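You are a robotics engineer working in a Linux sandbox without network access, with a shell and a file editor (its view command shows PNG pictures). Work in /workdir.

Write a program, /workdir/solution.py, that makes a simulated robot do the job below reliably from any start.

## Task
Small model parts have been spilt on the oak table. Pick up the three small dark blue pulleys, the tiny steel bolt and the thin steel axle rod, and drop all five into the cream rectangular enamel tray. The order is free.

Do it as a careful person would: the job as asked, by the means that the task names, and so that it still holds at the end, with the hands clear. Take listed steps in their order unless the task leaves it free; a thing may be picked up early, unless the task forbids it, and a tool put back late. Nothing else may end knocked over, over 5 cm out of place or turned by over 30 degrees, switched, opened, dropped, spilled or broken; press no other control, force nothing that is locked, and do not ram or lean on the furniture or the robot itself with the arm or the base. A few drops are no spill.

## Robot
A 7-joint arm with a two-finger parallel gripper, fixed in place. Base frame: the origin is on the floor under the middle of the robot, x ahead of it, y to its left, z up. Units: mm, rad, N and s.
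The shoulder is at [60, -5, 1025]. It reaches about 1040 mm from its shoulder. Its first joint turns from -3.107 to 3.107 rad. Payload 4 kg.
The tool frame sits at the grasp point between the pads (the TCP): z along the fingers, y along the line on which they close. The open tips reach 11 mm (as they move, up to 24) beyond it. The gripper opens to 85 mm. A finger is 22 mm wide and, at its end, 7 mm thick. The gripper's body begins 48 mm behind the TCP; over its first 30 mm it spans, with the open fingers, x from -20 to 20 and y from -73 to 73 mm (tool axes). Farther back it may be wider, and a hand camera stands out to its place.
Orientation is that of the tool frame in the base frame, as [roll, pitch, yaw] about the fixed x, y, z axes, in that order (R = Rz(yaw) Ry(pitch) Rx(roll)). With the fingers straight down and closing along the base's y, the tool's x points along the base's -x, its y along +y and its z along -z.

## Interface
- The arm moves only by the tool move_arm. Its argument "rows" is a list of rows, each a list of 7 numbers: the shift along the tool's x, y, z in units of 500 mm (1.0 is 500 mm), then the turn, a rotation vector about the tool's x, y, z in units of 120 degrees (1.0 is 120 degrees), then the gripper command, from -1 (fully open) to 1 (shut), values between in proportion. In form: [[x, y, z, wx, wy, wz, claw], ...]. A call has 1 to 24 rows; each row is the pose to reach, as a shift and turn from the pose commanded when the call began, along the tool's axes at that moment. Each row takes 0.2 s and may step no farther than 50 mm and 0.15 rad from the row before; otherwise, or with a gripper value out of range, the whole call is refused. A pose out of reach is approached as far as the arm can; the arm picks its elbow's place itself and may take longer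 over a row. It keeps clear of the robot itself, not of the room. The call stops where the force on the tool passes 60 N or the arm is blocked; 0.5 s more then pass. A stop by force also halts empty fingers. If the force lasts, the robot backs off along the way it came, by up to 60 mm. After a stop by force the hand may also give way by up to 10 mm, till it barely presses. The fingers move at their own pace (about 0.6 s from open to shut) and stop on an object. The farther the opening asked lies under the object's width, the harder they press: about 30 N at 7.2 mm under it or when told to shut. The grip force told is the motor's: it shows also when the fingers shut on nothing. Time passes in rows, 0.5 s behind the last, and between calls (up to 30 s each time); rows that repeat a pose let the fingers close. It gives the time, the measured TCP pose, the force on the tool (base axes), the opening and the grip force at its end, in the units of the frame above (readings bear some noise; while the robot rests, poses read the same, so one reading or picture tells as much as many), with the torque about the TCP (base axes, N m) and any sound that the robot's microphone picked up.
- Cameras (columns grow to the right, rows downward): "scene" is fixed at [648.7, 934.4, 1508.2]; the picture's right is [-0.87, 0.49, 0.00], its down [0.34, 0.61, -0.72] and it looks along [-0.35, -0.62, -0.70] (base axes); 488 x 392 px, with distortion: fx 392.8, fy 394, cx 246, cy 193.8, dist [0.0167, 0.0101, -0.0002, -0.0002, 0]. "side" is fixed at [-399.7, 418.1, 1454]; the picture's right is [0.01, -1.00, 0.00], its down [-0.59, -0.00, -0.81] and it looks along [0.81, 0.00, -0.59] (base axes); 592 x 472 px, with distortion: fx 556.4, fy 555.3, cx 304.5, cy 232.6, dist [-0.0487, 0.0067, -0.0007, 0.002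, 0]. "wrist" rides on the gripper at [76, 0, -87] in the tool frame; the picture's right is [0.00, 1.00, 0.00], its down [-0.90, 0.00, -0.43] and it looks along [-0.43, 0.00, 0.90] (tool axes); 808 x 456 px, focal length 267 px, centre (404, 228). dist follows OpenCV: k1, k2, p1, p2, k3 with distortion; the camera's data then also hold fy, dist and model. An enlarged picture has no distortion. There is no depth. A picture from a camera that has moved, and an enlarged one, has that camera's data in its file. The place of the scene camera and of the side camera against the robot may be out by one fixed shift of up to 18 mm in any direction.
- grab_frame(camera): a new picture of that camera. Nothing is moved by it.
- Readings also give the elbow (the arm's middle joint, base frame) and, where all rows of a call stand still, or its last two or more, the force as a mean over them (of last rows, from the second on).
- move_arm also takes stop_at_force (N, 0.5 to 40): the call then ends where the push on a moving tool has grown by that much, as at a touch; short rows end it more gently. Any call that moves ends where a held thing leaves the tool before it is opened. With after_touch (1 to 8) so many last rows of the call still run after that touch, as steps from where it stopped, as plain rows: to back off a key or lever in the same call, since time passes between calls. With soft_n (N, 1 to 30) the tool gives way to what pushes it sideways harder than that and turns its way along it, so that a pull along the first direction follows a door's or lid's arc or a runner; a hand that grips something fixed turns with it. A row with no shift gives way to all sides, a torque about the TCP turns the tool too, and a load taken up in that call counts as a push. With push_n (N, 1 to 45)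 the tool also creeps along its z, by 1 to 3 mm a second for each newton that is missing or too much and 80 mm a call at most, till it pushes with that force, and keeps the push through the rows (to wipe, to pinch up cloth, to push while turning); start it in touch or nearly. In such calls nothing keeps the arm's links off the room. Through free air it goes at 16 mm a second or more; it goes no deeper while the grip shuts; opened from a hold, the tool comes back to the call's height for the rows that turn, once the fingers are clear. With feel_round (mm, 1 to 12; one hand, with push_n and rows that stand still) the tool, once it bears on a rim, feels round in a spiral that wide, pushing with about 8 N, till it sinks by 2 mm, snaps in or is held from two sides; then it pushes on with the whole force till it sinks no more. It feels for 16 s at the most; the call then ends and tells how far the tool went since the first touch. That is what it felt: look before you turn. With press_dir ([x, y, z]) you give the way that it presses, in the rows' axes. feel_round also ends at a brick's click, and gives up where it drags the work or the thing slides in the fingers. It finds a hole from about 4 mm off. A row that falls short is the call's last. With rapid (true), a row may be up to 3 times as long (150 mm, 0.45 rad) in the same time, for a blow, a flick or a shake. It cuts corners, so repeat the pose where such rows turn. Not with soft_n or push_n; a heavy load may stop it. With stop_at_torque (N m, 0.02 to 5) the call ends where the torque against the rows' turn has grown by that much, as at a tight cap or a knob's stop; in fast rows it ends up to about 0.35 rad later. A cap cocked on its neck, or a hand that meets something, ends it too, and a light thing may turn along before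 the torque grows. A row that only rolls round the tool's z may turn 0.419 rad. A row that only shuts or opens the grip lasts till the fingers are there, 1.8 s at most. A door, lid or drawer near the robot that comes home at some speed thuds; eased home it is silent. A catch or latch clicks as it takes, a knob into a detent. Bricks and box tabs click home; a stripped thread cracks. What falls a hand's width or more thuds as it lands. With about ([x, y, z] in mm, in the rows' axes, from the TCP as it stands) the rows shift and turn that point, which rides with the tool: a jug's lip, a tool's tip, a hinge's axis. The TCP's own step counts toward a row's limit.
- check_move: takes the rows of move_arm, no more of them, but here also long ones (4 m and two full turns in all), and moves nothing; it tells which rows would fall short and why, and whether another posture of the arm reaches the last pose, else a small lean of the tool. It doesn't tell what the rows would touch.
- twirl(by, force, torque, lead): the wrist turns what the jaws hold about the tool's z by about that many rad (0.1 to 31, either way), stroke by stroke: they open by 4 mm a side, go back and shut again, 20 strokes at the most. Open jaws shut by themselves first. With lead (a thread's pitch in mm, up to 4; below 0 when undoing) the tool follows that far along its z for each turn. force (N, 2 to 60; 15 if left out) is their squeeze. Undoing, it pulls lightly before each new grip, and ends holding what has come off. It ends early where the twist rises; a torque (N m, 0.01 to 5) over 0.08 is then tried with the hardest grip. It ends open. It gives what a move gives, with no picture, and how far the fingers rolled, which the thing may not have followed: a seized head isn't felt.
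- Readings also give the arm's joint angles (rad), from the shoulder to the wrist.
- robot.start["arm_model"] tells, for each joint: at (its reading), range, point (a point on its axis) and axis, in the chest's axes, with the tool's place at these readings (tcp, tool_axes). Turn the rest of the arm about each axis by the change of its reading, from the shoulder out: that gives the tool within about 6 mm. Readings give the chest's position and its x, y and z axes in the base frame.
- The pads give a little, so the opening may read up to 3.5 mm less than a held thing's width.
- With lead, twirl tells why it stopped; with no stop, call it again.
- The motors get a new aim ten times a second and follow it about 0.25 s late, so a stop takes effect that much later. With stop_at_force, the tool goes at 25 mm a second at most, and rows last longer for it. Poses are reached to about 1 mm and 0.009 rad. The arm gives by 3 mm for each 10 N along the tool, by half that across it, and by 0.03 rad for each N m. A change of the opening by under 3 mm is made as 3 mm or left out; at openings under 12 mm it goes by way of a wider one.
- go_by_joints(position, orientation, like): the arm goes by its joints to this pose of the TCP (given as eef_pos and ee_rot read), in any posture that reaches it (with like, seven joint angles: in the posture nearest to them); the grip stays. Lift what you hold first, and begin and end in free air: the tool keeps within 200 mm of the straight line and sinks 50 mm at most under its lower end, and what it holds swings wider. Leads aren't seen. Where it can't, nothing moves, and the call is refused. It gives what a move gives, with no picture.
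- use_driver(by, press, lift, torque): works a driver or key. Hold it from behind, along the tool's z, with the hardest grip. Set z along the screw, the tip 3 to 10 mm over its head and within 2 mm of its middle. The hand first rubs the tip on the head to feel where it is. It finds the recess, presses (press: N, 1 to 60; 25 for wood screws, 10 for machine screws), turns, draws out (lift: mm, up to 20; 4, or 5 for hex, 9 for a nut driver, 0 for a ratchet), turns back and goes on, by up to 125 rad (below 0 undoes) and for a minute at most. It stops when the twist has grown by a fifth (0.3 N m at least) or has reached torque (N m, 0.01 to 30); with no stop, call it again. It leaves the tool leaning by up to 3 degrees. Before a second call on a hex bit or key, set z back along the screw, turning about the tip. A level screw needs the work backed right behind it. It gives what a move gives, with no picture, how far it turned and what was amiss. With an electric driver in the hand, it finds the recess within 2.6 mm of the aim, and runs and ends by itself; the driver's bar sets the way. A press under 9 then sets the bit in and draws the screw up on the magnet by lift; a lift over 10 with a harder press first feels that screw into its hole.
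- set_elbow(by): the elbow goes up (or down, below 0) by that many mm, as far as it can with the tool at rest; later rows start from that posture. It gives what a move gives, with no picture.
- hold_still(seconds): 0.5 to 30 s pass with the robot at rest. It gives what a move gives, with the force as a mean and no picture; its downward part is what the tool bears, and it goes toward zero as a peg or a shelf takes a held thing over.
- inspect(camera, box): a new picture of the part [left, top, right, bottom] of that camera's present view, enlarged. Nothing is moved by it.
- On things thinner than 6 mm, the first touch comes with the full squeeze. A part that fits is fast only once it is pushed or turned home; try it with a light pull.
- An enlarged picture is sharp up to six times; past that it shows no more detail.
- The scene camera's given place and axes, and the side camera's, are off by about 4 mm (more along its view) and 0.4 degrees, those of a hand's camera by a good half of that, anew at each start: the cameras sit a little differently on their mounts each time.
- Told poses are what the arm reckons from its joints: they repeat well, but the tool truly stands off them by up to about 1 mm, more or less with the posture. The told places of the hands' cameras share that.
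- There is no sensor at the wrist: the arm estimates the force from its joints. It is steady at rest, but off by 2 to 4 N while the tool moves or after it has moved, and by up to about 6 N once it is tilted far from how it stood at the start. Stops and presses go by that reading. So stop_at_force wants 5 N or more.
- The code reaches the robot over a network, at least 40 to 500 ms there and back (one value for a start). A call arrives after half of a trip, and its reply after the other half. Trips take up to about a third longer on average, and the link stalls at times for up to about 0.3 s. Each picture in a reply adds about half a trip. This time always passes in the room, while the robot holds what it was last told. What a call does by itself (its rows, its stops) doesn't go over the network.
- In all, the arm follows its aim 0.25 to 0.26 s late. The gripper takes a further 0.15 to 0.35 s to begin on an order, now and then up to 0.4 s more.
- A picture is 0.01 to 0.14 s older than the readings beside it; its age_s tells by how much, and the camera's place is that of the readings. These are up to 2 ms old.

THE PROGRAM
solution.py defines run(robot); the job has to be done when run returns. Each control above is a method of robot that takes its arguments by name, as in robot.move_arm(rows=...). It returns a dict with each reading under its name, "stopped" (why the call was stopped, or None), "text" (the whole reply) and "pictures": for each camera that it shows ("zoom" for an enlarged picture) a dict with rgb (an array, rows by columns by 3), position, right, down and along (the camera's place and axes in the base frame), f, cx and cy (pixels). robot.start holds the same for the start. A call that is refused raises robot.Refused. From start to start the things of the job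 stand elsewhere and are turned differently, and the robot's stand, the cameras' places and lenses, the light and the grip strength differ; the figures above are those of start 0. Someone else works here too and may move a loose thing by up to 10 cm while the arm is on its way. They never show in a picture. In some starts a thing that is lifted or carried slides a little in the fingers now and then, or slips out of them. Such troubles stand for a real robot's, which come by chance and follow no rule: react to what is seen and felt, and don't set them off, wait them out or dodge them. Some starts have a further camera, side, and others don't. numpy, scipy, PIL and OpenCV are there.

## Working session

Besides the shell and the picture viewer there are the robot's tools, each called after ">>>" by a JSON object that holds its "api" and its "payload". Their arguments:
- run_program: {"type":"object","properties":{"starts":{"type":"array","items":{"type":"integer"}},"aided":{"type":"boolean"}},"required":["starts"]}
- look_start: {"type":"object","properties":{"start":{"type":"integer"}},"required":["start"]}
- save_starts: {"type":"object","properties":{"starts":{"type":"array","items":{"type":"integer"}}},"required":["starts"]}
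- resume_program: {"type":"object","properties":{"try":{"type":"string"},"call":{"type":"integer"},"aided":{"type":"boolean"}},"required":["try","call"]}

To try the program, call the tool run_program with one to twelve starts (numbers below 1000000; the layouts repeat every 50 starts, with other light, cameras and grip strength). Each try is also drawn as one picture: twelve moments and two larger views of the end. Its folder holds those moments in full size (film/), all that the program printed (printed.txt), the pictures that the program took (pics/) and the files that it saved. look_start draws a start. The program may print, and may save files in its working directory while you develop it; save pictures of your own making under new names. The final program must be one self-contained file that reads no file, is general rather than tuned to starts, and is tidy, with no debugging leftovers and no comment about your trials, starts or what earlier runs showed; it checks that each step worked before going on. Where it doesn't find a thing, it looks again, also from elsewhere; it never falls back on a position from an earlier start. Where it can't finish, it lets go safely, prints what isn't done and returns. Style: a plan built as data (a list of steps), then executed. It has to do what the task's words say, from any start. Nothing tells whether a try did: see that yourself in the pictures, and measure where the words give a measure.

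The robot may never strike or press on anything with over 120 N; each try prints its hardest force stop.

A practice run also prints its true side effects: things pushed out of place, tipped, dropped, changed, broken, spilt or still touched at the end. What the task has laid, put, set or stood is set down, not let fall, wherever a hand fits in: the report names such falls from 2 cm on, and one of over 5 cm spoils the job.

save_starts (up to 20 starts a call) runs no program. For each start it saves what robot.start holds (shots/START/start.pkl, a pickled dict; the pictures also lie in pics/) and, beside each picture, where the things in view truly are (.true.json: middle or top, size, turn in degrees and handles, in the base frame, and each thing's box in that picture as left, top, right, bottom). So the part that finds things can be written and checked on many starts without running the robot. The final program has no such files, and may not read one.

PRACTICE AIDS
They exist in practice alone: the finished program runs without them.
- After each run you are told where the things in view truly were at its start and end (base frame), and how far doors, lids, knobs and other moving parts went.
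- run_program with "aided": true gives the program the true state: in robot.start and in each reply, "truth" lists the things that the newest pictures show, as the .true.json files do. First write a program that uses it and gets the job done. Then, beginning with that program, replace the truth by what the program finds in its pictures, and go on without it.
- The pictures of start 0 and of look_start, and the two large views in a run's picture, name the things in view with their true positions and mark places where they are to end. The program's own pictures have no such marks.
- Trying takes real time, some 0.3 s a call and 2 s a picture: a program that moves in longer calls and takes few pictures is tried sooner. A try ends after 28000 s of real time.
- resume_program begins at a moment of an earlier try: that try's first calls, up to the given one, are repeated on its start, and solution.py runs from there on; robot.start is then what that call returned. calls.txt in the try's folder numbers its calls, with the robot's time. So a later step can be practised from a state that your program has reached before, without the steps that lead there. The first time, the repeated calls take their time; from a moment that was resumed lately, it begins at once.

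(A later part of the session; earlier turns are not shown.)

View /workdir/v/a.png

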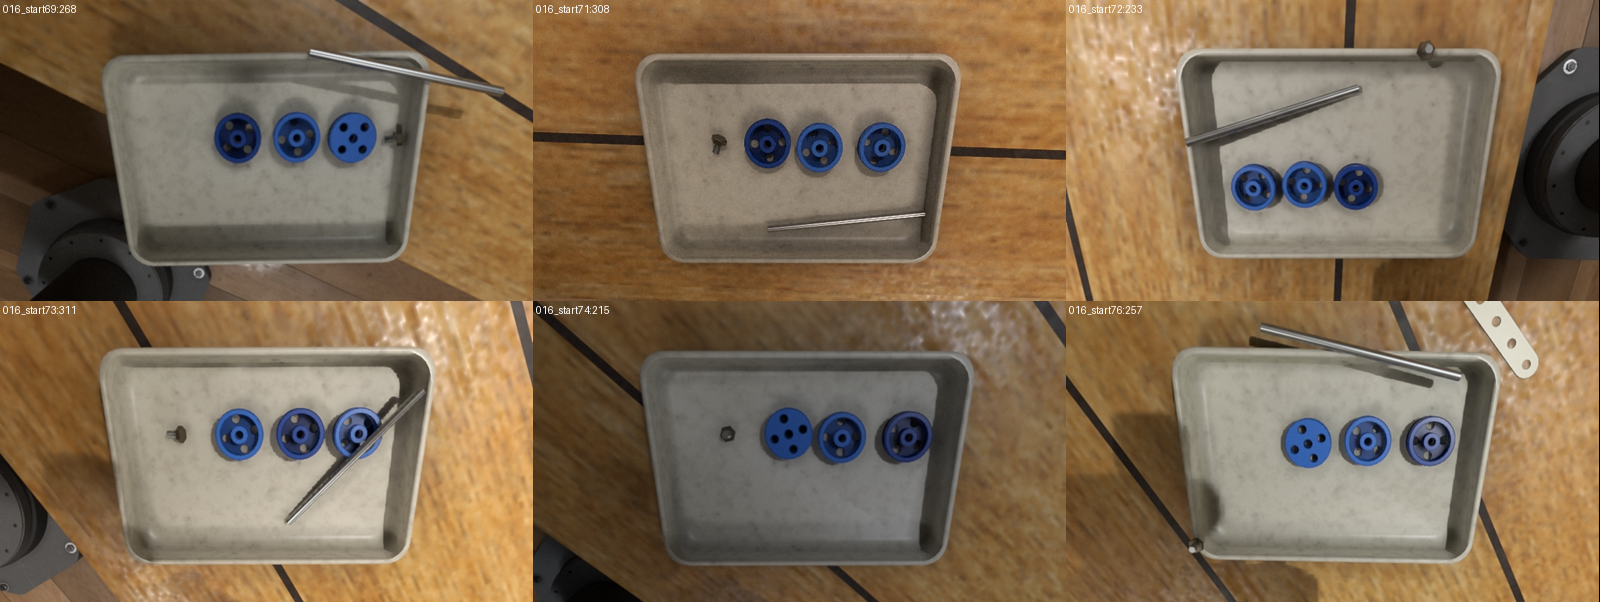

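```bash
cd /workdir && cp dev/main.py solution.py && wc dev/main.py && sed -n 1,420p dev/main.py
```

```text
  844  4844 41495 dev/main.py
"""Gather three pulleys, a bolt and an axle from the oak table into the enamel tray.

All things are found with the wrist camera, whose pictures are redrawn as maps of the table top.
Each part is looked at closely, gripped with the fingertips at the table, carried low and let go
just over the tray's floor. It counts as done only once it is seen lying in the tray.
Lengths are in mm, angles in rad and forces in N.
"""
from collections import namedtuple

import cv2
import numpy as np
from scipy import ndimage
from scipy.spatial.transform import Rotation

# The hand. Places are given from the middle of the fingertips, in the tool's axes.
TIP = 24.0
FULL_GAP = 85.0
PAD = 11.0
FINGER = 14.0
CAMERA = np.array([76.0, 0.0, -87.0 - TIP])
GAZE = np.array([-0.12, 0.0, 0.993])
FRAME = (808, 456)
FINGERS_BEGIN = 0.07
MOST_TURN = np.radians(120)

# Looking: the camera's distance, half the side of the map and the enlarged parts of the picture.
Lens = namedtuple("Lens", "distance half boxes")
CLOSE = Lens(235, 165, [[230, 34, 578, 230]])
WIDE = Lens(450, 260, [[279, 0, 529, 141], [279, 105, 529, 246]])
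SCALE = 2.0
FAINT, LIKELY, SURE = 0.4, 0.45, 0.55
SAME = 15.0
REACH = 930.0
# Places for wide looks: along the table from the shoulder, and inward from the table's edge.
FIRST_SWEEP = [(along, 165) for along in (-480, -160, 160, 480)]
MORE_SWEEPS = [(along, 120) for along in (600, 320, 0, -320)] + [(along, 300) for along in (-400, -130, 130, 400)]

# The tray, and the heights of the fingertips over the table.
TRAY = np.array([150.0, 100.0])
RIM = 25.0
WALL = 9.0
RELEASE = 8.0
CARRY = 44.0
CLEAR = 120.0
NEAR = 80.0
MOST_SLIDE = 45.0

# The parts: their size, the opening before the grip, the rise of the fingertips from the table, the
# widths of a proper hold, the shifts and the lean that a grip may have, and their places in the tray.
Part = namedtuple("Part", "length width opening rise held shifts lean places")
ROW = [(x, y) for y in (-12, 12) for x in (-46, -16, 14, 44)]
PARTS = {
    "pulley": Part(24, 24, 42, 2.5, (6, 27), (0, -6, 6), np.radians(40), ROW),
    "bolt": Part(10, 10, 24, 0.5, (2, 13), (0, -5, 5), np.radians(40), ROW),
    "axle": Part(90, 4, 17, -1, (2, 7), (0, -8, 8, -16, 16, -24, 24), np.radians(24), [(0, 22), (0, -22)]),
}

Grip = namedtuple("Grip", "point heading lean shift")


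class Setback(Exception):
    """A check has failed; the step can be tried again."""


class Missing(Exception):
    """A thing was not found from any viewpoint."""


def unit(angle):
    return np.array([np.cos(angle), np.sin(angle)])


def basis(angle):
    return np.array([unit(angle), unit(angle + np.pi / 2)])


def lattice(xs, ys):
    return np.stack(np.meshgrid(xs, ys), axis=-1)


def distance(a, b):
    return float(np.linalg.norm(np.subtract(a[:2], b[:2])))


def nearest_turn(angle, reference, period=2 * np.pi):
    return reference + (angle - reference + period / 2) % period - period / 2


class Table(namedtuple("Table", "height angle edge")):
    """The top's height, the direction in which it runs away from the robot, and where it begins."""

    @property
    def axes(self):
        return basis(self.angle - np.pi / 2)

    def depth(self, points):
        return points @ unit(self.angle) - self.edge


class Thing(namedtuple("Thing", "kind point angle score")):
    """A sighting of a part or of the tray."""

    def at(self, offsets):
        return self.point + np.asarray(offsets) @ basis(self.angle)

    def spine(self):
        part = PARTS[self.kind]
        return self.at(np.outer([-0.5, 0, 0.5], [part.length - part.width, 0]))

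    def outside(self, points):
        """How far points lie outside the thing's outline; below zero within it."""
        local = np.abs((points - self.point) @ basis(self.angle).T)
        if self.kind == "tray":
            return (local - TRAY / 2).max(axis=-1)
        part = PARTS[self.kind]
        return np.hypot(np.maximum(local[..., 0] - (part.length - part.width) / 2, 0), local[..., 1]) - part.width / 2


def distinct(things, apart):
    kept = []
    for thing in sorted(things, key=lambda thing: -thing.score):
        if all(thing.kind != other.kind or distance(thing.point, other.point) > apart for other in kept):
            kept.append(thing)
    return kept


# ---------------------------------------------------------------- moving

class Arm:
    """Moves the fingertips. A pose is [x, y, z, heading of the camera's side, tilt along x, tilt along y]."""

    def __init__(self, robot):
        self.robot, self.state, self.gap = robot, robot.start, FULL_GAP
        model = robot.start["arm_model"]
        joints = np.array(model["point"])
        self.shoulder = np.array(robot.start["chest position"]) + [*joints[0, :2], joints[1, 2]]
        self.stretch = np.linalg.norm(joints[3] - joints[1]) + np.linalg.norm(joints[5] - joints[3]) - 6
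        self.hand = np.linalg.norm(model["tcp"] - joints[5]) + TIP
        self.pose = self.measured(self.bearing(self.state["eef_pos"]) + self.state["joint angles"][6])

    @staticmethod
    def axes(pose):
        turn = Rotation.from_rotvec([pose[5], -pose[4], 0]) * Rotation.from_euler("z", pose[3])
        return turn.as_matrix() @ np.diag([1.0, -1.0, -1.0])

    @property
    def holding(self):
        return self.gap == 0 and self.state["finger_gap"] > 1.5

    def measured(self, heading):
        """The pose as read, with its heading counted nearest to the given one."""
        axes = Rotation.from_euler("xyz", self.state["ee_rot"]).as_matrix()
        fingers = axes[:, 2]
        tilt = fingers[:2] / np.sinc(np.arccos(min(1.0, -fingers[2])) / np.pi)
        side = Rotation.from_rotvec([-tilt[1], tilt[0], 0]).apply(axes[:, 0])
        heading = nearest_turn(np.arctan2(side[1], side[0]), heading)
        return np.array([*(self.state["eef_pos"] + TIP * fingers), heading, *tilt])

    def bearing(self, point):
        return np.arctan2(point[1] - self.shoulder[1], point[0] - self.shoulder[0])

    def facing(self, angle, point):
        """Of the two headings along a line, the one that points away from the robot."""
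        return nearest_turn(angle, self.bearing(point), np.pi)

    def least_tilt(self, tip, tilt, direction):
        """The tilt, grown along a direction till the arm is long enough to reach the tip."""
        tilts = tilt + np.outer(np.radians(np.arange(0, 50, 0.1)), direction)
        lean = np.linalg.norm(tilts, axis=1)
        fingers = np.column_stack([tilts * np.sinc(lean / np.pi)[:, None], -np.cos(lean)])
        span = np.linalg.norm(tip - self.hand * fingers - self.shoulder, axis=1)
        return tilts[np.argmax(span <= max(self.stretch, span.min()))]

    def reachable(self, pose):
        return np.array([*pose[:4], *self.least_tilt(pose[:3], pose[4:], unit(self.bearing(pose)))])

    def path(self, goal, step):
        count = max(1, int(np.ceil(np.linalg.norm(goal[:3] - self.pose[:3]) / step)))
        while True:
            poses = [self.pose] + [self.reachable(pose) for pose in np.linspace(self.pose, goal, count + 1)[1:]]
            turns = Rotation.from_matrix([self.axes(pose) for pose in poses])
            if (turns[:-1].inv() * turns[1:]).magnitude().max() < 0.14:
                return poses[1:]
            count += 1

    def row(self, pose):
        start, axes = self.axes(self.pose), self.axes(pose)
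        shift = pose[:3] - self.pose[:3] - TIP * (axes[:, 2] - start[:, 2])
        turn = Rotation.from_matrix(start.T @ axes).as_rotvec()
        return np.array([*(start.T @ shift / 500), *(turn / np.radians(120)), 1 - 2 * self.gap / FULL_GAP]).tolist()

    def move(self, point=None, height=None, heading=None, tilt=None, gap=None, step=45.0, settle=1, **guard):
        """Go straight to a pose, of which the parts not given stay. Tells whether the hand got there."""
        goal = self.pose.copy()
        for place, value in ((slice(0, 2), point), (2, height), (3, heading), (slice(4, 6), tilt)):
            if value is not None:
                goal[place] = value
        if gap is not None:
            self.gap = gap
        poses = self.path(goal, step)
        poses += poses[-1:] * settle
        for first in range(0, len(poses), 24):
            batch = poses[first:first + 24]
            self.state = self.robot.move_arm(rows=[self.row(pose) for pose in batch], **guard)
            reached = self.measured((self.pose[3] + batch[-1][3]) / 2)
            if self.state["stopped"] or np.linalg.norm(reached[:3] - batch[-1][:3]) > 8:
                self.pose = reached
                return False
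            self.pose = batch[-1] + 0.4 * (reached - batch[-1])
        return True

    def sink(self, height, step=2.0, force=6.0):
        """Go down gently, to the height at most. Tells whether a touch ended it."""
        self.move(height=height, step=step, settle=0, stop_at_force=force)
        return bool(self.state["stopped"])

    def unwind(self, point, height, tilt):
        """Go to a pose in the plain posture, with the elbow up and every joint far from its limits."""
        bearing = self.bearing(point)
        axes = self.axes([*point, height, bearing, *tilt])
        try:
            self.state = self.robot.go_by_joints(position=([*point, height] - TIP * axes[:, 2]).tolist(),
                                                 orientation=Rotation.from_matrix(axes).as_euler("xyz").tolist(),
                                                 like=[float(bearing), 0.2, 0, 1.5, 0, 1.1, 0])
            self.pose = self.measured(bearing)
        except self.robot.Refused:
            self.move(point, height, bearing, tilt)

    def aim(self, target, away, heading):
        """Bring the camera to look down on a target, from a given distance."""
        pose = np.array([*target, heading, 0, 0])
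        for _ in range(6):
            pose[:3] = target - self.axes(pose) @ (CAMERA + away * GAZE)
            pose = (pose + self.reachable(np.array([*pose[:4], 0, 0]))) / 2
        self.move(pose[:2], pose[2], heading, pose[4:], settle=2)


# ---------------------------------------------------------------- finding the table

def homography(picture, origin, across, along):
    """The mapping from a level plane, given by an origin and two axes, into the picture."""
    lens = np.array([[picture["f"], 0, picture["cx"] - 0.5], [0, picture["f"], picture["cy"] - 0.5], [0, 0, 1]])
    axes = np.array([picture["right"], picture["down"], picture["along"]])
    return lens @ axes @ np.column_stack([[*across, 0], [*along, 0], origin - picture["position"]])


def resample(layer, warp, size):
    return cv2.warpPerspective(layer, warp, size, flags=cv2.INTER_LINEAR | cv2.WARP_INVERSE_MAP)


def oak_mask(picture):
    rgb = cv2.GaussianBlur(picture["rgb"].astype(np.float32), (0, 0), 2)
    yellow = rgb[..., 1] - rgb[..., 2]
    mask = (yellow >= 0.62 * np.percentile(yellow, 93)).astype(np.uint8)
    return cv2.morphologyEx(mask, cv2.MORPH_OPEN, np.ones((5, 5))) > 0


def on_plane(picture, mask, height):
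    rows, cols = np.nonzero(mask)
    offsets = np.column_stack([cols + 0.5 - picture["cx"], rows + 0.5 - picture["cy"]]) / picture["f"]
    rays = picture["along"] + offsets @ np.array([picture["right"], picture["down"]])
    return picture["position"][:2] + rays[:, :2] * (picture["position"][2] - height) / np.maximum(-rays[:, 2:], 0.1)


def grain(picture):
    grey = np.log(picture["rgb"].astype(np.float32).mean(axis=2) + 10)
    return cv2.GaussianBlur(grey, (0, 0), 1) - cv2.GaussianBlur(grey, (0, 0), 5)


def measure_table(first, second):
    """The table as two pictures show it: its height by parallax, its direction by the planks' seams."""
    oak = oak_mask(first)
    top = cv2.morphologyEx(oak.astype(np.uint8), cv2.MORPH_CLOSE, np.ones((9, 9)))
    top[FRAME[1] // 2:] = 0
    top = cv2.erode(top, np.ones((9, 9))) > 0
    if top.sum() < 3000:
        return None
    near, far = grain(first), grain(second)

    def agreement(height):
        plane = np.array([0, 0, height]), [1, 0], [0, 1]
        warp = homography(second, *plane) @ np.linalg.inv(homography(first, *plane))
        return np.nan_to_num(np.corrcoef(near[top], resample(far, warp, FRAME)[top])[0, 1])

    height = max(first["position"][2] - np.arange(300, 700, 3), key=agreement)
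    height = max(height + np.arange(-3, 3, 0.5), key=agreement)
    if agreement(height) < 0.6:
        return None
    seams = on_plane(first, top & (near <= np.percentile(near[top], 3)), height)

    def sharpness(angle):
        depth = seams @ unit(angle)
        return (np.bincount(((depth - depth.min()) / 3).astype(int)) ** 2).sum()

    surface = on_plane(first, oak, height)
    x, y = np.median(surface, axis=0)
    angle = nearest_turn(max(np.radians(np.arange(0, 180, 0.1)), key=sharpness), np.arctan2(y, x), np.pi)
    counts, bounds = np.histogram(surface @ unit(angle), np.arange(0, 1200, 4))
    return Table(height, angle, bounds[np.argmax(counts > 0.35 * np.percentile(counts, 90))])


# ---------------------------------------------------------------- finding things on the table

def ring(inner, outer):
    span = np.arange(-int(outer * SCALE), int(outer * SCALE) + 1) / SCALE
    radius = np.hypot(span, span[:, None])
    kernel = ((radius >= inner) & (radius <= outer)).astype(np.float32)
    return kernel / kernel.sum()


def opened(layer, width, height):
    return cv2.morphologyEx(layer, cv2.MORPH_OPEN, np.ones((int(height * SCALE) | 1, int(width * SCALE) | 1)))


def closed(layer, size):
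    return cv2.morphologyEx(layer, cv2.MORPH_CLOSE, np.ones((size, size)))


def thin(layer):
    """What stands out from a layer in things too narrow for a small disc."""
    return np.minimum(cv2.morphologyEx(layer, cv2.MORPH_TOPHAT, (ring(0, 3.5) > 0).astype(np.uint8)), 1)


def specks(layer):
    """What stands out from a layer in things too short for a stroke in any direction."""
    half, ground = int(7.5 * SCALE), -np.inf
    for angle in np.radians(np.arange(0, 180, 15)):
        end = np.round(half * unit(angle)).astype(int)
        stroke = cv2.line(np.zeros((2 * half + 1,) * 2, np.uint8), (half - end).tolist(), (half + end).tolist(), 1)
        ground = np.maximum(ground, cv2.morphologyEx(layer, cv2.MORPH_OPEN, stroke & stroke[::-1, ::-1]))
    return np.clip(layer - ground, 0, 1)


def inset(mask):
    """How far each pixel lies within a mask, in pixels."""
    return cv2.distanceTransform(np.pad(mask.astype(np.uint8), 1), cv2.DIST_L2, 3)[1:-1, 1:-1]


def typical(values, percent, least):
    return max(least, float(np.percentile(values, percent))) if values.size else least


def peaks(score, least, apart):
    while score.max() > least:
        row, col = np.unravel_index(score.argmax(), score.shape)
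        yield np.array([col, row], float), float(score[row, col])
        cv2.circle(score, (int(col), int(row)), int(apart), 0, -1)


class View:
    """Pictures from one place, redrawn as a map of the table top whose rows run along the planks."""

    def __init__(self, pictures, table, middle, half):
        self.table, self.eye = table, pictures[0]["position"]
        self.axes = table.axes * [[1], [-1]] / SCALE
        size = int(2 * SCALE * half)
        self.origin = middle - size / 2 * self.axes.sum(axis=0)
        self.pixels = lattice(np.arange(size), np.arange(size))
        self.rgb, seen = self.stitch(pictures, size)
        self.room = inset(seen) / SCALE
        self.top = (self.room > 1) & (table.depth(self.point(self.pixels)) > 5)

        # Oak keeps its ratio of red to blue in shadow, and its surplus of red over blue in glare.
        red, green, blue = cv2.split(cv2.GaussianBlur(self.rgb, (0, 0), 0.7))
        warmth, surplus = np.log((red + 12) / (blue + 12)), red - blue
        bare = np.maximum(warmth / typical(warmth[self.top], 80, 0.2), surplus / typical(surplus[self.top], 80, 10))
        oak = self.top & (bare > 0.8)
        hue = (green - blue) / np.maximum(surplus, 20)
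        brass = (hue - typical(hue[oak], 50, 0.1) - 0.1) / 0.06
        self.foreign = np.where(self.top, np.clip(np.maximum((0.8 - bare) / 0.4, brass), 0, 1), 1).astype(np.float32)
        self.clutter = self.unseamed(self.foreign)
        self.blue = np.clip((-warmth - 0.1) / 0.15, 0, 1)
        self.light = green / typical(green[oak], 50, 10)
        self.dark = -np.log(red + 8)

    def stitch(self, pictures, size):
        total, weight = np.zeros((size, size, 3), np.float32), np.zeros((size, size), np.float32)
        for picture in pictures:
            warp = homography(picture, np.array([*self.origin, self.table.height]), *self.axes)
            free = (np.indices(FRAME[::-1])[0] - picture["cy"]) / picture["f"] < FINGERS_BEGIN
            rgb = resample(picture["rgb"].astype(np.float32), warp, (size, size))
            margin = resample(np.maximum(inset(free) - 1, 0), warp, (size, size))
            shared = (margin > 0) & (weight > 0)
            if shared.any():
                rgb *= (total[shared] / weight[shared, None]).mean(axis=0) / (rgb[shared].mean(axis=0) + 1e-6)
            total += rgb * margin[..., None]
            weight += margin
        return total / np.maximum(weight, 1e-6)[..., None], weight > 0

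    def unseamed(self, layer):
        seams = opened(cv2.dilate(layer, np.ones((3, 1))), 130, 0)
        return np.maximum(layer - seams, opened(layer, 0, 7)) * self.top

    def parallax(self, height):
        return 1 - height / (self.eye[2] - self.table.height)

    def point(self, pixels, height=0.0):
        return self.eye[:2] + (self.origin + pixels @ self.axes - self.eye[:2]) * self.parallax(height)

    def sample(self, layer, points, height=0.0):
        shown = self.eye[:2] + (points - self.eye[:2]) / self.parallax(height)
        pixels = (shown - self.origin) @ self.axes.T * SCALE ** 2
        return ndimage.map_coordinates(layer, [pixels[..., 1], pixels[..., 0]], order=1)

    def turned(self, layer, shrink, step):
        """The layer, shrunk and turned step by step, with the direction of its rows and the way back."""
        small = cv2.resize(layer, None, fx=1 / shrink, fy=1 / shrink, interpolation=cv2.INTER_AREA)
        for degrees in np.arange(0, 180, step):
            turn = cv2.getRotationMatrix2D(((len(small) - 1) / 2,) * 2, float(degrees), 1)
            x, y = unit(np.radians(degrees)) @ self.axes
            back = cv2.invertAffineTransform(turn) * shrink + [0, 0, (shrink - 1) / 2]
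            yield cv2.warpAffine(small, turn, small.shape[:2]), np.arctan2(y, x), back

    def trays(self):
        """Pale rectangles of the tray's size with oak around them; the score grows with the outline that fits."""
        pale = self.clutter * (self.light > 0.3)
        layers = np.dstack([pale, self.top - self.clutter, self.clutter]).astype(np.float32)
        sizes = [tuple(int(side) | 1 for side in TRAY / self.parallax(RIM) / 2 + grow) for grow in (-12, 0, 12)]
        found = []
        for turned, angle, back in self.turned(layers, 2 * SCALE, 2.0):
```

```bash
cd /workdir && sed -n 420,900p dev/main.py
```

```text
        for turned, angle, back in self.turned(layers, 2 * SCALE, 2.0):
            core, body, apron = (cv2.boxFilter(turned, -1, size, normalize=False, borderType=cv2.BORDER_CONSTANT)
                                 for size in sizes)
            inner, outer = body - core, apron - body
            fit = inner[..., 0] + outer[..., 1] - 2 * (body[..., 1] + outer[..., 2])
            _, score, _, place = cv2.minMaxLoc(fit / (0.75 * (np.prod(sizes[2]) - np.prod(sizes[0]))))
            if score > 0.25:
                found.append(Thing("tray", self.point(back @ [*place, 1], RIM), angle, score))
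        return distinct(found, TRAY[1])

    def parts(self, tray):
        """All parts in view. Steel shows by not being oak or, where it mirrors oak or enamel, by its brightness."""
        rim = np.inf if tray is None else np.minimum(*(tray.outside(self.point(self.pixels, z)) for z in (0, RIM)))
        found = self.pulleys()
        found += distinct([axle for axle in self.axles(self.lines(rim)) if not self.on_wall(tray, axle, 7)], 2 * SAME)
        return found + [bolt for bolt in self.bolts(self.spots(rim, found)) if not self.on_wall(tray, bolt, 0)]

    def lines(self, rim):
        """A map in which an axle shows, given how far each pixel lies outside the tray."""
        darker, lighter = (np.clip(thin(np.where(self.blue > 0.3, -9, sign * self.dark)) / 0.25 - 0.4, 0, 1)
                           for sign in (1, -1))
        outer = self.unseamed(np.maximum(self.foreign, darker * (rim < 70)))
        inner = closed(np.maximum(darker, lighter * (rim < -WALL)), 3)
        return np.where(rim > 2, outer, inner) * (1 - self.blue) * self.top

    def spots(self, rim, larger):
        """A map in which a bolt shows, with the tray and the larger parts wiped from it."""
        free = self.top.copy()
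        for part in larger:
            if part.score > LIKELY:
                free &= part.outside(self.point(self.pixels, 4)) > 3
        dark = specks(np.where(free, closed(self.dark, 5) / 0.6, -20)) * (self.foreign - self.clutter < 0.5)
        return np.maximum(np.where(rim > 10, self.clutter, specks(self.clutter * free)), dark) * free

    def on_wall(self, tray, part, margin):
        """Whether a sighting lies on and along the tray's wall, and so may be only the wall's shading."""
        if tray is None:
            return False
        outside = tray.outside(part.spine())
        raised = tray.outside(self.eye[:2] + (part.point - self.eye[:2]) * self.parallax(RIM))
        inner, outer = sorted([raised, outside[1]])
        return outer > -WALL - 1 and inner < margin and np.abs(np.diff(outside)).min() < 5

    def pulleys(self):
        """Blue discs."""
        score = (cv2.filter2D(self.blue, -1, ring(0, 12)) - cv2.filter2D(self.blue, -1, ring(13, 17))) * (self.room > 12)
        return [Thing("pulley", self.point(pixel, 5), 0.0, value) for pixel, value in peaks(score, LIKELY, 18 * SCALE)]

    def bolts(self, marks):
        """Small spots with nothing close around them."""
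        around = cv2.dilate(cv2.GaussianBlur(marks, (0, 0), 1.5 * SCALE), (ring(9, 10) > 0).astype(np.uint8))
        score = (cv2.filter2D(marks, -1, ring(0, 3.5)) - around) * (self.room > 10)
        for pixel, value in peaks(score, 0.35, 10 * SCALE):
            points = self.point(pixel, 3) + lattice(*[np.arange(-6, 6.1, 0.5)] * 2).reshape(-1, 2)
            weights = self.sample(marks, points, 3) ** 2
            yield Thing("bolt", weights @ points / weights.sum(), 0.0, value)

    def axles(self, marks):
        """Thin lines that show in the middle and near both ends, and no farther."""
        for turned, angle, back in self.turned(marks, SCALE, 2.5):
            piece = cv2.blur(turned, (25, 3))
            ridge = piece - np.maximum(np.roll(piece, 5, 0), np.roll(piece, -5, 0))
            line = np.minimum(ridge, np.minimum(np.roll(ridge, 28, 1), np.roll(ridge, -28, 1)))
            beyond = np.maximum(np.roll(ridge, 62, 1), np.roll(ridge, -62, 1))
            for pixel, value in peaks(line - np.maximum(beyond, 0), 0.3, SAME):
                axle = self.straightened(Thing("axle", self.point(back @ [*pixel, 1], 2), angle, value), marks)
                if self.sample(self.room, axle.spine()).min() > 7:
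                    yield axle

    def straightened(self, axle, marks):
        half = PARTS["axle"].length / 2
        xs, ys = np.arange(-60, 60.1, 0.5), np.arange(-4, 4.1, 0.5)
        strip = self.sample(marks, axle.at(lattice(xs, ys)), 2)
        ridge = strip[4:-4].mean(axis=0) - np.minimum(strip[0], strip[-1])
        shift = xs[np.convolve(ridge - 0.4 * np.median(ridge), np.abs(xs) < half, "same").argmax()]
        body = np.abs(xs - shift) < half - 3
        middles = ys @ strip / (strip.sum(axis=0) + 1e-6)
        slope, offset = np.polyfit(xs[body] - shift, middles[body], 1, w=np.maximum(ridge[body], 1e-3))
        return axle._replace(point=axle.at([shift, offset]), angle=axle.angle + slope)

    def free_space(self, part):
        """A map of the distance to the nearest thing other than this part."""
        others = (opened(self.clutter, 2, 2) > 0.6) & (part.outside(self.point(self.pixels, 3)) > 3)
        return inset(~others) / SCALE


# ---------------------------------------------------------------- the job

class Job:
    """What is known of the table, and the actions that the plan is made of."""

    def __init__(self, robot):
        self.robot, self.arm = robot, Arm(robot)
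        self.table, self.felt = None, False
        self.tray, self.slid, self.stowed = None, np.zeros(2), []
        self.swept, self.leads, self.missed = False, [], set()
        self.tried, self.lifted, self.slip = [], set(), None
        self.turns = iter(np.radians([0, 40, -40, 90, -90]))

    def count(self, kind):
        return sum(part.kind == kind for part in self.stowed)

    # Looking

    def find_table(self):
        """Measure the table from two places, facing first where the start's picture shows oak."""
        arm, picture = self.arm, self.robot.start["pictures"]["wrist"]
        oak = on_plane(picture, oak_mask(picture), picture["position"][2] - 400)
        way = unit(arm.bearing(np.median(oak, axis=0) if len(oak) else arm.pose) + next(self.turns, 0))
        height, tilt, pictures = arm.shoulder[2] + 50, np.radians(20) * way, []
        arm.unwind(arm.shoulder[:2] + 470 * way, height, tilt)
        for radius in (470, 550):
            arm.move(arm.shoulder[:2] + radius * way, height, tilt=tilt, settle=2)
            pictures.append(self.robot.grab_frame(camera="wrist")["pictures"]["wrist"])
        self.table = measure_table(*pictures)

    def station(self, along, inward):
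        axes = self.table.axes
        return np.array([self.arm.shoulder[:2] @ axes[0] + along, self.table.edge + inward]) @ axes

    def look(self, point, heading, lens):
        """Look at a place. Gives the view and all things in it, and notes the loose ones as leads."""
        if self.arm.pose[2] < self.table.height + CARRY + 20:
            self.arm.move(height=self.table.height + CLEAR, settle=0)
        self.arm.aim([*point, self.table.height], lens.distance, heading)
        pictures = [self.robot.inspect(camera="wrist", box=box)["pictures"]["zoom"] for box in lens.boxes]
        view = View(pictures, self.table, point, lens.half)
        trays = view.trays()
        tray = trays[0] if trays and trays[0].score > LIKELY else self.tray
        things = [thing for thing in trays + view.parts(tray) if distance(thing.point, self.arm.shoulder) < REACH]
        loose = [thing for thing in things if thing.kind == "tray" or not self.lies_in(tray, thing)]
        self.leads = distinct(loose + self.leads, SAME)
        return view, loose, things

    @staticmethod
    def lies_in(tray, part):
        return tray is not None and tray.outside(part.spine()).max() < -3

    def sweep(self):
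        for place in FIRST_SWEEP:
            self.look(self.station(*place), self.table.angle, WIDE)
        self.swept = True

    def failures(self, thing):
        return [grip for grip in self.tried if distance(grip.point, thing.point) < 2 * SAME]

    def follow(self, kind):
        """Confirm a lead by a close look; where a strong one is gone, look wider around its place."""
        lost = []
        for _ in range(10):
            leads = [lead for lead in self.leads if lead.kind == kind and len(self.failures(lead)) < 5]
            lead = max(leads, key=lambda lead: lead.score - 0.2 * len(self.failures(lead)), default=None)
            if lead is not None and (lead.score > SURE or not lost):
                angle = {"axle": lead.angle, "tray": lead.angle + np.pi / 2}.get(kind, self.arm.bearing(lead.point))
                view, loose, things = self.look(lead.point, self.arm.facing(angle, lead.point), CLOSE)
                self.leads = [other for other in self.leads
                              if other.kind != kind or distance(other.point, lead.point) > SAME]
                least = FAINT if kind in self.missed else SURE
                for thing in things if kind == "axle" else loose:
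                    if thing.kind == kind and thing.score > least and distance(thing.point, lead.point) <= SAME:
                        return thing, view, things
                if lead.score > SURE:
                    lost = [lead.point]
            elif lost:
                self.look(lost.pop(), self.table.angle, WIDE)
            else:
                break
        return None

    def locate(self, kind):
        """Follow the leads and, failing that, search the table. After a vain search fainter sightings will do."""
        found = self.follow(kind)
        for place in FIRST_SWEEP + MORE_SWEEPS:
            if found is None:
                self.look(self.station(*place), self.table.angle, WIDE)
                found = self.follow(kind)
        if found is None:
            self.missed.add(kind)
            raise Missing(f"no {kind} was found")
        return found

    def check_tray(self):
        """Find the tray anew and note what lies in it."""
        if self.tray is not None:
            self.leads = [lead for lead in self.leads if lead.kind != "tray"] + [self.tray._replace(score=1.0)]
        tray, _, things = self.locate("tray")
        self.tray = tray._replace(angle=nearest_turn(tray.angle, (self.tray or tray).angle, np.pi))
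        self.stowed = [thing for thing in things
                       if thing.kind in self.lifted and thing.score > SURE and self.lies_in(tray, thing)]

    def over_tray(self):
        """Whether the tray, as seen past the fingers from just above it, still stands where it stood."""
        picture = self.robot.grab_frame(camera="wrist")["pictures"]["wrist"]
        return any(distance(tray.point, self.tray.point) < 8 and abs(np.sin(tray.angle - self.tray.angle)) < 0.1
                   for tray in View([picture], self.table, self.tray.point, CLOSE.half).trays())

    # Choosing

    def grips(self, part):
        """The grips that the arm can reach with both fingertips level and clear of the tray."""
        spec, bearing = PARTS[part.kind], self.arm.bearing(part.point)
        outline = lattice(np.linspace(-1, 1, 3) * (PAD + 4), np.linspace(-1, 1, 7) * (spec.opening / 2 + FINGER + 2))
        headings = bearing + np.radians(np.arange(-120, 121, 15))
        if part.kind == "axle":
            headings = self.arm.facing(part.angle, part.point) + np.array([0, -np.pi, np.pi])
        for heading in headings[np.abs(headings - bearing) <= MOST_TURN]:
            for shift in spec.shifts:
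                tip = np.array([*(part.point + shift * unit(heading)), self.table.height + 20])
                tilt = self.arm.least_tilt(tip, 0, unit(self.arm.facing(heading, tip)))
                lean, roll = basis(heading) @ self.arm.least_tilt(tip, tilt, unit(bearing))
                shift += 0 if part.kind == "axle" else 15 * lean
                point = part.point + shift * unit(heading)
                clear = self.tray.outside(point + outline @ basis(heading)).min() > 0
                if clear and abs(lean) <= spec.lean and abs(roll) < 0.02:
                    yield Grip(point, heading, lean, shift)

    def choose_grip(self, part, view):
        """The grip with the most room for fingers and hand, the least lean, and unlike those that failed."""
        space, spec = view.free_space(part), PARTS[part.kind]
        fingers = lattice([-PAD, 0, PAD], np.outer([-1, 1], spec.opening / 2 + np.linspace(0, FINGER, 4)).ravel())
        hand = lattice(np.arange(-20, 101, 10), np.arange(-60, 61, 10))

        def cost(grip):
            tips, body = (grip.point + shape @ basis(grip.heading) for shape in (fingers, hand))
            room = min(view.sample(space, tips).min(), self.table.depth(tips).min(), self.tray.outside(tips).min())
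            covered = np.mean(view.sample(view.clutter, body) * (self.tray.outside(body) > WALL))
            alike = sum(np.exp(-(distance(grip.point, old.point) / 8) ** 2 - (2 * np.sin(grip.heading - old.heading)) ** 2)
                        for old in self.failures(part))
            awkward = 20 * abs(grip.lean) + 0.1 * abs(grip.shift) + abs(grip.heading - self.arm.bearing(part.point))
            return 2 * max(0, 8 - room) + 15 * covered + 4 * alike + awkward

        return min(self.grips(part), key=cost, default=None)

    def choose_place(self, kind):
        """The first place in the tray where the part and the opening fingers have the most room."""
        spec = PARTS[kind]
        shape = np.vstack([lattice(np.linspace(-0.5, 0.5, 13) * spec.length, [0])[0],
                           lattice([-PAD, 0, PAD], np.linspace(-1, 1, 9) * (spec.width / 2 + 13)).reshape(-1, 2)])
        return self.tray.at(max(spec.places, key=lambda place: min(
            [1] + [other.outside(self.tray.at(place + shape)).min() for other in self.stowed])))

    # Handling

    def touch_table(self, point, heading, lean, gap):
        """Set the fingertips on the table, and give the height that was felt."""
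        arm, height = self.arm, self.table.height
        if not arm.move(point, height + CLEAR, heading, lean * unit(heading), gap) or arm.sink(height + RIM + 10, 5, 9):
            raise Setback("the hand did not get down to the part")
        doubt = 8 if self.felt else 16
        if not arm.sink(height - doubt):
            raise Setback("the fingers did not meet the table")
        felt = arm.pose[2] - PAD * abs(np.sin(lean))
        if felt > height + doubt:
            raise Setback("the fingers met something above the table")
        return felt

    def rake(self, part):
        """Draw a part that is too far off for a grip towards the robot, with the fingers behind it."""
        heading = self.arm.bearing(part.point)
        if part.kind == "axle":
            heading = self.arm.facing(part.angle + np.pi / 2, part.point)
        goal = part
        while self.table.depth(goal.point) > 45 and not any(abs(grip.lean) < 0.2 for grip in self.grips(goal)):
            goal = goal._replace(point=goal.point - 5 * unit(heading))
        behind = part.point + (PARTS[part.kind].width / 2 + PAD + 10) * unit(heading)
        tilt = self.arm.least_tilt([*behind, self.table.height + 20], 0, unit(heading))
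        self.touch_table(behind, heading, np.linalg.norm(tilt), 30 if part.kind == "axle" else 0)
        self.arm.move(height=self.arm.pose[2] + 1, settle=0)
        self.arm.move(behind + goal.point - part.point - 10 * unit(heading), step=2, stop_at_force=8)
        self.leads.append(goal)

    def push(self, start, way, length, height):
        """Lower the shut fingers to a height over the table, and push gently with the back of one."""
        arm, level = self.arm, self.table.height
        heading = arm.facing(np.arctan2(way[1], way[0]) + np.pi / 2, start)
        if not arm.move(start, level + CLEAR, heading, [0, 0], 0) or arm.sink(level + height, 4):
            raise Setback("the fingers did not get down for a push")
        arm.move(start + length * way, level + height, step=3, stop_at_force=8)
        arm.move(arm.pose[:2] - 4 * way, settle=0)

    def tip_in(self, axle):
        """Push an axle that leans out over the rim along itself, till it sinks into the tray."""
        end = max(axle.spine(), key=self.tray.outside)
        way = (axle.point - end) / distance(axle.point, end)
        self.push(end - (FINGER + 10) * way, way, PARTS["axle"].length / 2 + 15, RIM + 2.5)

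    def make_room(self, part):
        """Slide the tray a little away from a part that lies too close to it to be gripped or seen."""
        local = basis(self.tray.angle) @ (part.point - self.tray.point)
        side = np.argmax(np.abs(local) - TRAY / 2)
        way = -np.sign(local[side]) * basis(self.tray.angle)[side]
        lengths = [length for length in (26, 18, 10) if np.linalg.norm(self.slid + length * way) < MOST_SLIDE]
        if not lengths:
            raise Missing(f"no room can be made beside the {part.kind}")
        self.slid += lengths[0] * way
        self.push(self.tray.point - (TRAY[side] / 2 + FINGER + 8) * way, way, lengths[0] + 11, RIM - 9)
        self.tray = self.tray._replace(point=self.tray.point + lengths[0] * way)
        self.leads.append(part)

    def pick(self, part, grip):
        arm, spec = self.arm, PARTS[part.kind]
        self.tried.append(grip)
        felt = self.touch_table(grip.point, grip.heading, grip.lean, spec.opening)
        arm.move(height=arm.pose[2] + spec.rise, settle=0)
        arm.move(gap=0, settle=3)
        if not spec.held[0] < arm.state["finger_gap"] < spec.held[1]:
            raise Setback(f"the fingers did not close on the {part.kind}")
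        self.lifted.add(part.kind)
        self.table, self.felt = self.table._replace(height=felt), True
        self.convey(grip.point, grip.heading, grip, step=10)

    def convey(self, point, heading, grip, step=30):
        """Carry low and with the grip's own lean, so that the part stays level."""
        arrived = self.arm.move(point, self.table.height + CARRY, heading, grip.lean * unit(heading), step=step)
        if not self.arm.holding:
            raise Setback("the part slipped from the fingers")
        if not arrived:
            raise Setback("the hand was stopped on its way")

    def deliver(self, kind, grip):
        """Take the held part to the tray, on a way well within the table's edge, and let it go there."""
        start, goal = self.arm.pose[:2].copy(), self.tray.point
        heading = self.arm.facing(self.tray.angle, goal)
        if distance(start, goal) > 150:
            for share in (0.25, 0.7):
                point = start + share * (goal - start)
                depth = self.table.depth(point)
                point += (np.clip(depth, 90, 240) - depth) * self.table.axes[1]
                self.convey(point, grip.heading + share * (heading - grip.heading), grip)
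        self.convey(goal, heading, grip)
        if not self.over_tray():
            self.check_tray()
            heading = self.arm.facing(self.tray.angle, self.tray.point)
        self.convey(self.choose_place(kind) + grip.shift * unit(heading), heading, grip)
        self.let_go(RELEASE)

    def let_go(self, height):
        """Lower what is held to a height over the table or till it touches, and open a little."""
        arm = self.arm
        if arm.holding:
            lowest = self.table.height + height + PAD * np.sin(np.linalg.norm(arm.pose[4:]))
            if arm.pose[2] > lowest:
                arm.sink(lowest, step=4)
        if arm.gap == 0:
            arm.move(gap=max(13, arm.state["finger_gap"] + 9), settle=3)

    def fetch(self, part, view):
        """Take a part to the tray or, where it can't be gripped as it lies, change that first."""
        grip, apart = self.choose_grip(part, view), self.tray.outside(part.point)
        if part.kind == "axle" and apart < 0:
            self.tip_in(part)
        elif grip is not None:
            self.pick(part, grip)
            self.deliver(part.kind, grip)
        elif apart < NEAR:
            self.make_room(part)
        else:
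            self.rake(part)

    def stow(self, kind):
        """One try to bring a part into the tray. After a setback the part is sought where the hand then is."""
        slip, self.slip = self.slip, None
        try:
            found = self.follow(kind)
            if found is None and slip is not None and slip.kind == kind and self.tray.outside(slip.point) < NEAR:
                self.make_room(slip)
            else:
                self.fetch(*(found or self.locate(kind))[:2])
        except Setback as setback:
            print(f"{kind}: {setback}")
            self.let_go(1)
            self.slip = Thing(kind, self.arm.pose[:2].copy(), self.arm.pose[3], 1.0)
            self.leads.append(self.slip)
        if self.tray.outside(self.arm.pose[:2]) < NEAR:
            self.check_tray()

    def withdraw(self):
        if self.table is not None:
            self.let_go(1)
            self.arm.move(height=max(self.arm.pose[2], self.table.height + 2 * CLEAR))


# ---------------------------------------------------------------- the plan

Step = namedtuple("Step", "name action done tries vital")


def stowing(name, kind, number):
    return Step(f"put {name} into the tray", lambda job: job.stow(kind), lambda job: job.count(kind) >= number, 7, False)


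PLAN = [
    Step("measure the table", Job.find_table, lambda job: job.table is not None, 5, True),
    Step("look the table over", Job.sweep, lambda job: job.swept, 1, True),
    Step("find the tray", Job.check_tray, lambda job: job.tray is not None, 1, True),
    stowing("the first pulley", "pulley", 1),
    stowing("the second pulley", "pulley", 2),
    stowing("the third pulley", "pulley", 3),
    stowing("the bolt", "bolt", 1),
    stowing("the axle", "axle", 1),
]
ROUNDS = 2


def perform(job, step):
    """Repeat a step's action till its check holds. Tells whether it does."""
    try:
        for _ in range(step.tries):
            if step.done(job):
                break
            step.action(job)
    except (Missing, job.robot.Refused) as reason:
        print(f"{step.name}: {reason}")
        job.withdraw()
    return step.done(job)


def run(robot):
    job = Job(robot)
    for step in PLAN * ROUNDS:
        if not perform(job, step) and step.vital:
            break
    job.withdraw()
    undone = [step.name for step in PLAN if not step.done(job)]
    print("Not done: " + "; ".join(undone) if undone else "All five parts are seen lying in the tray.")
```

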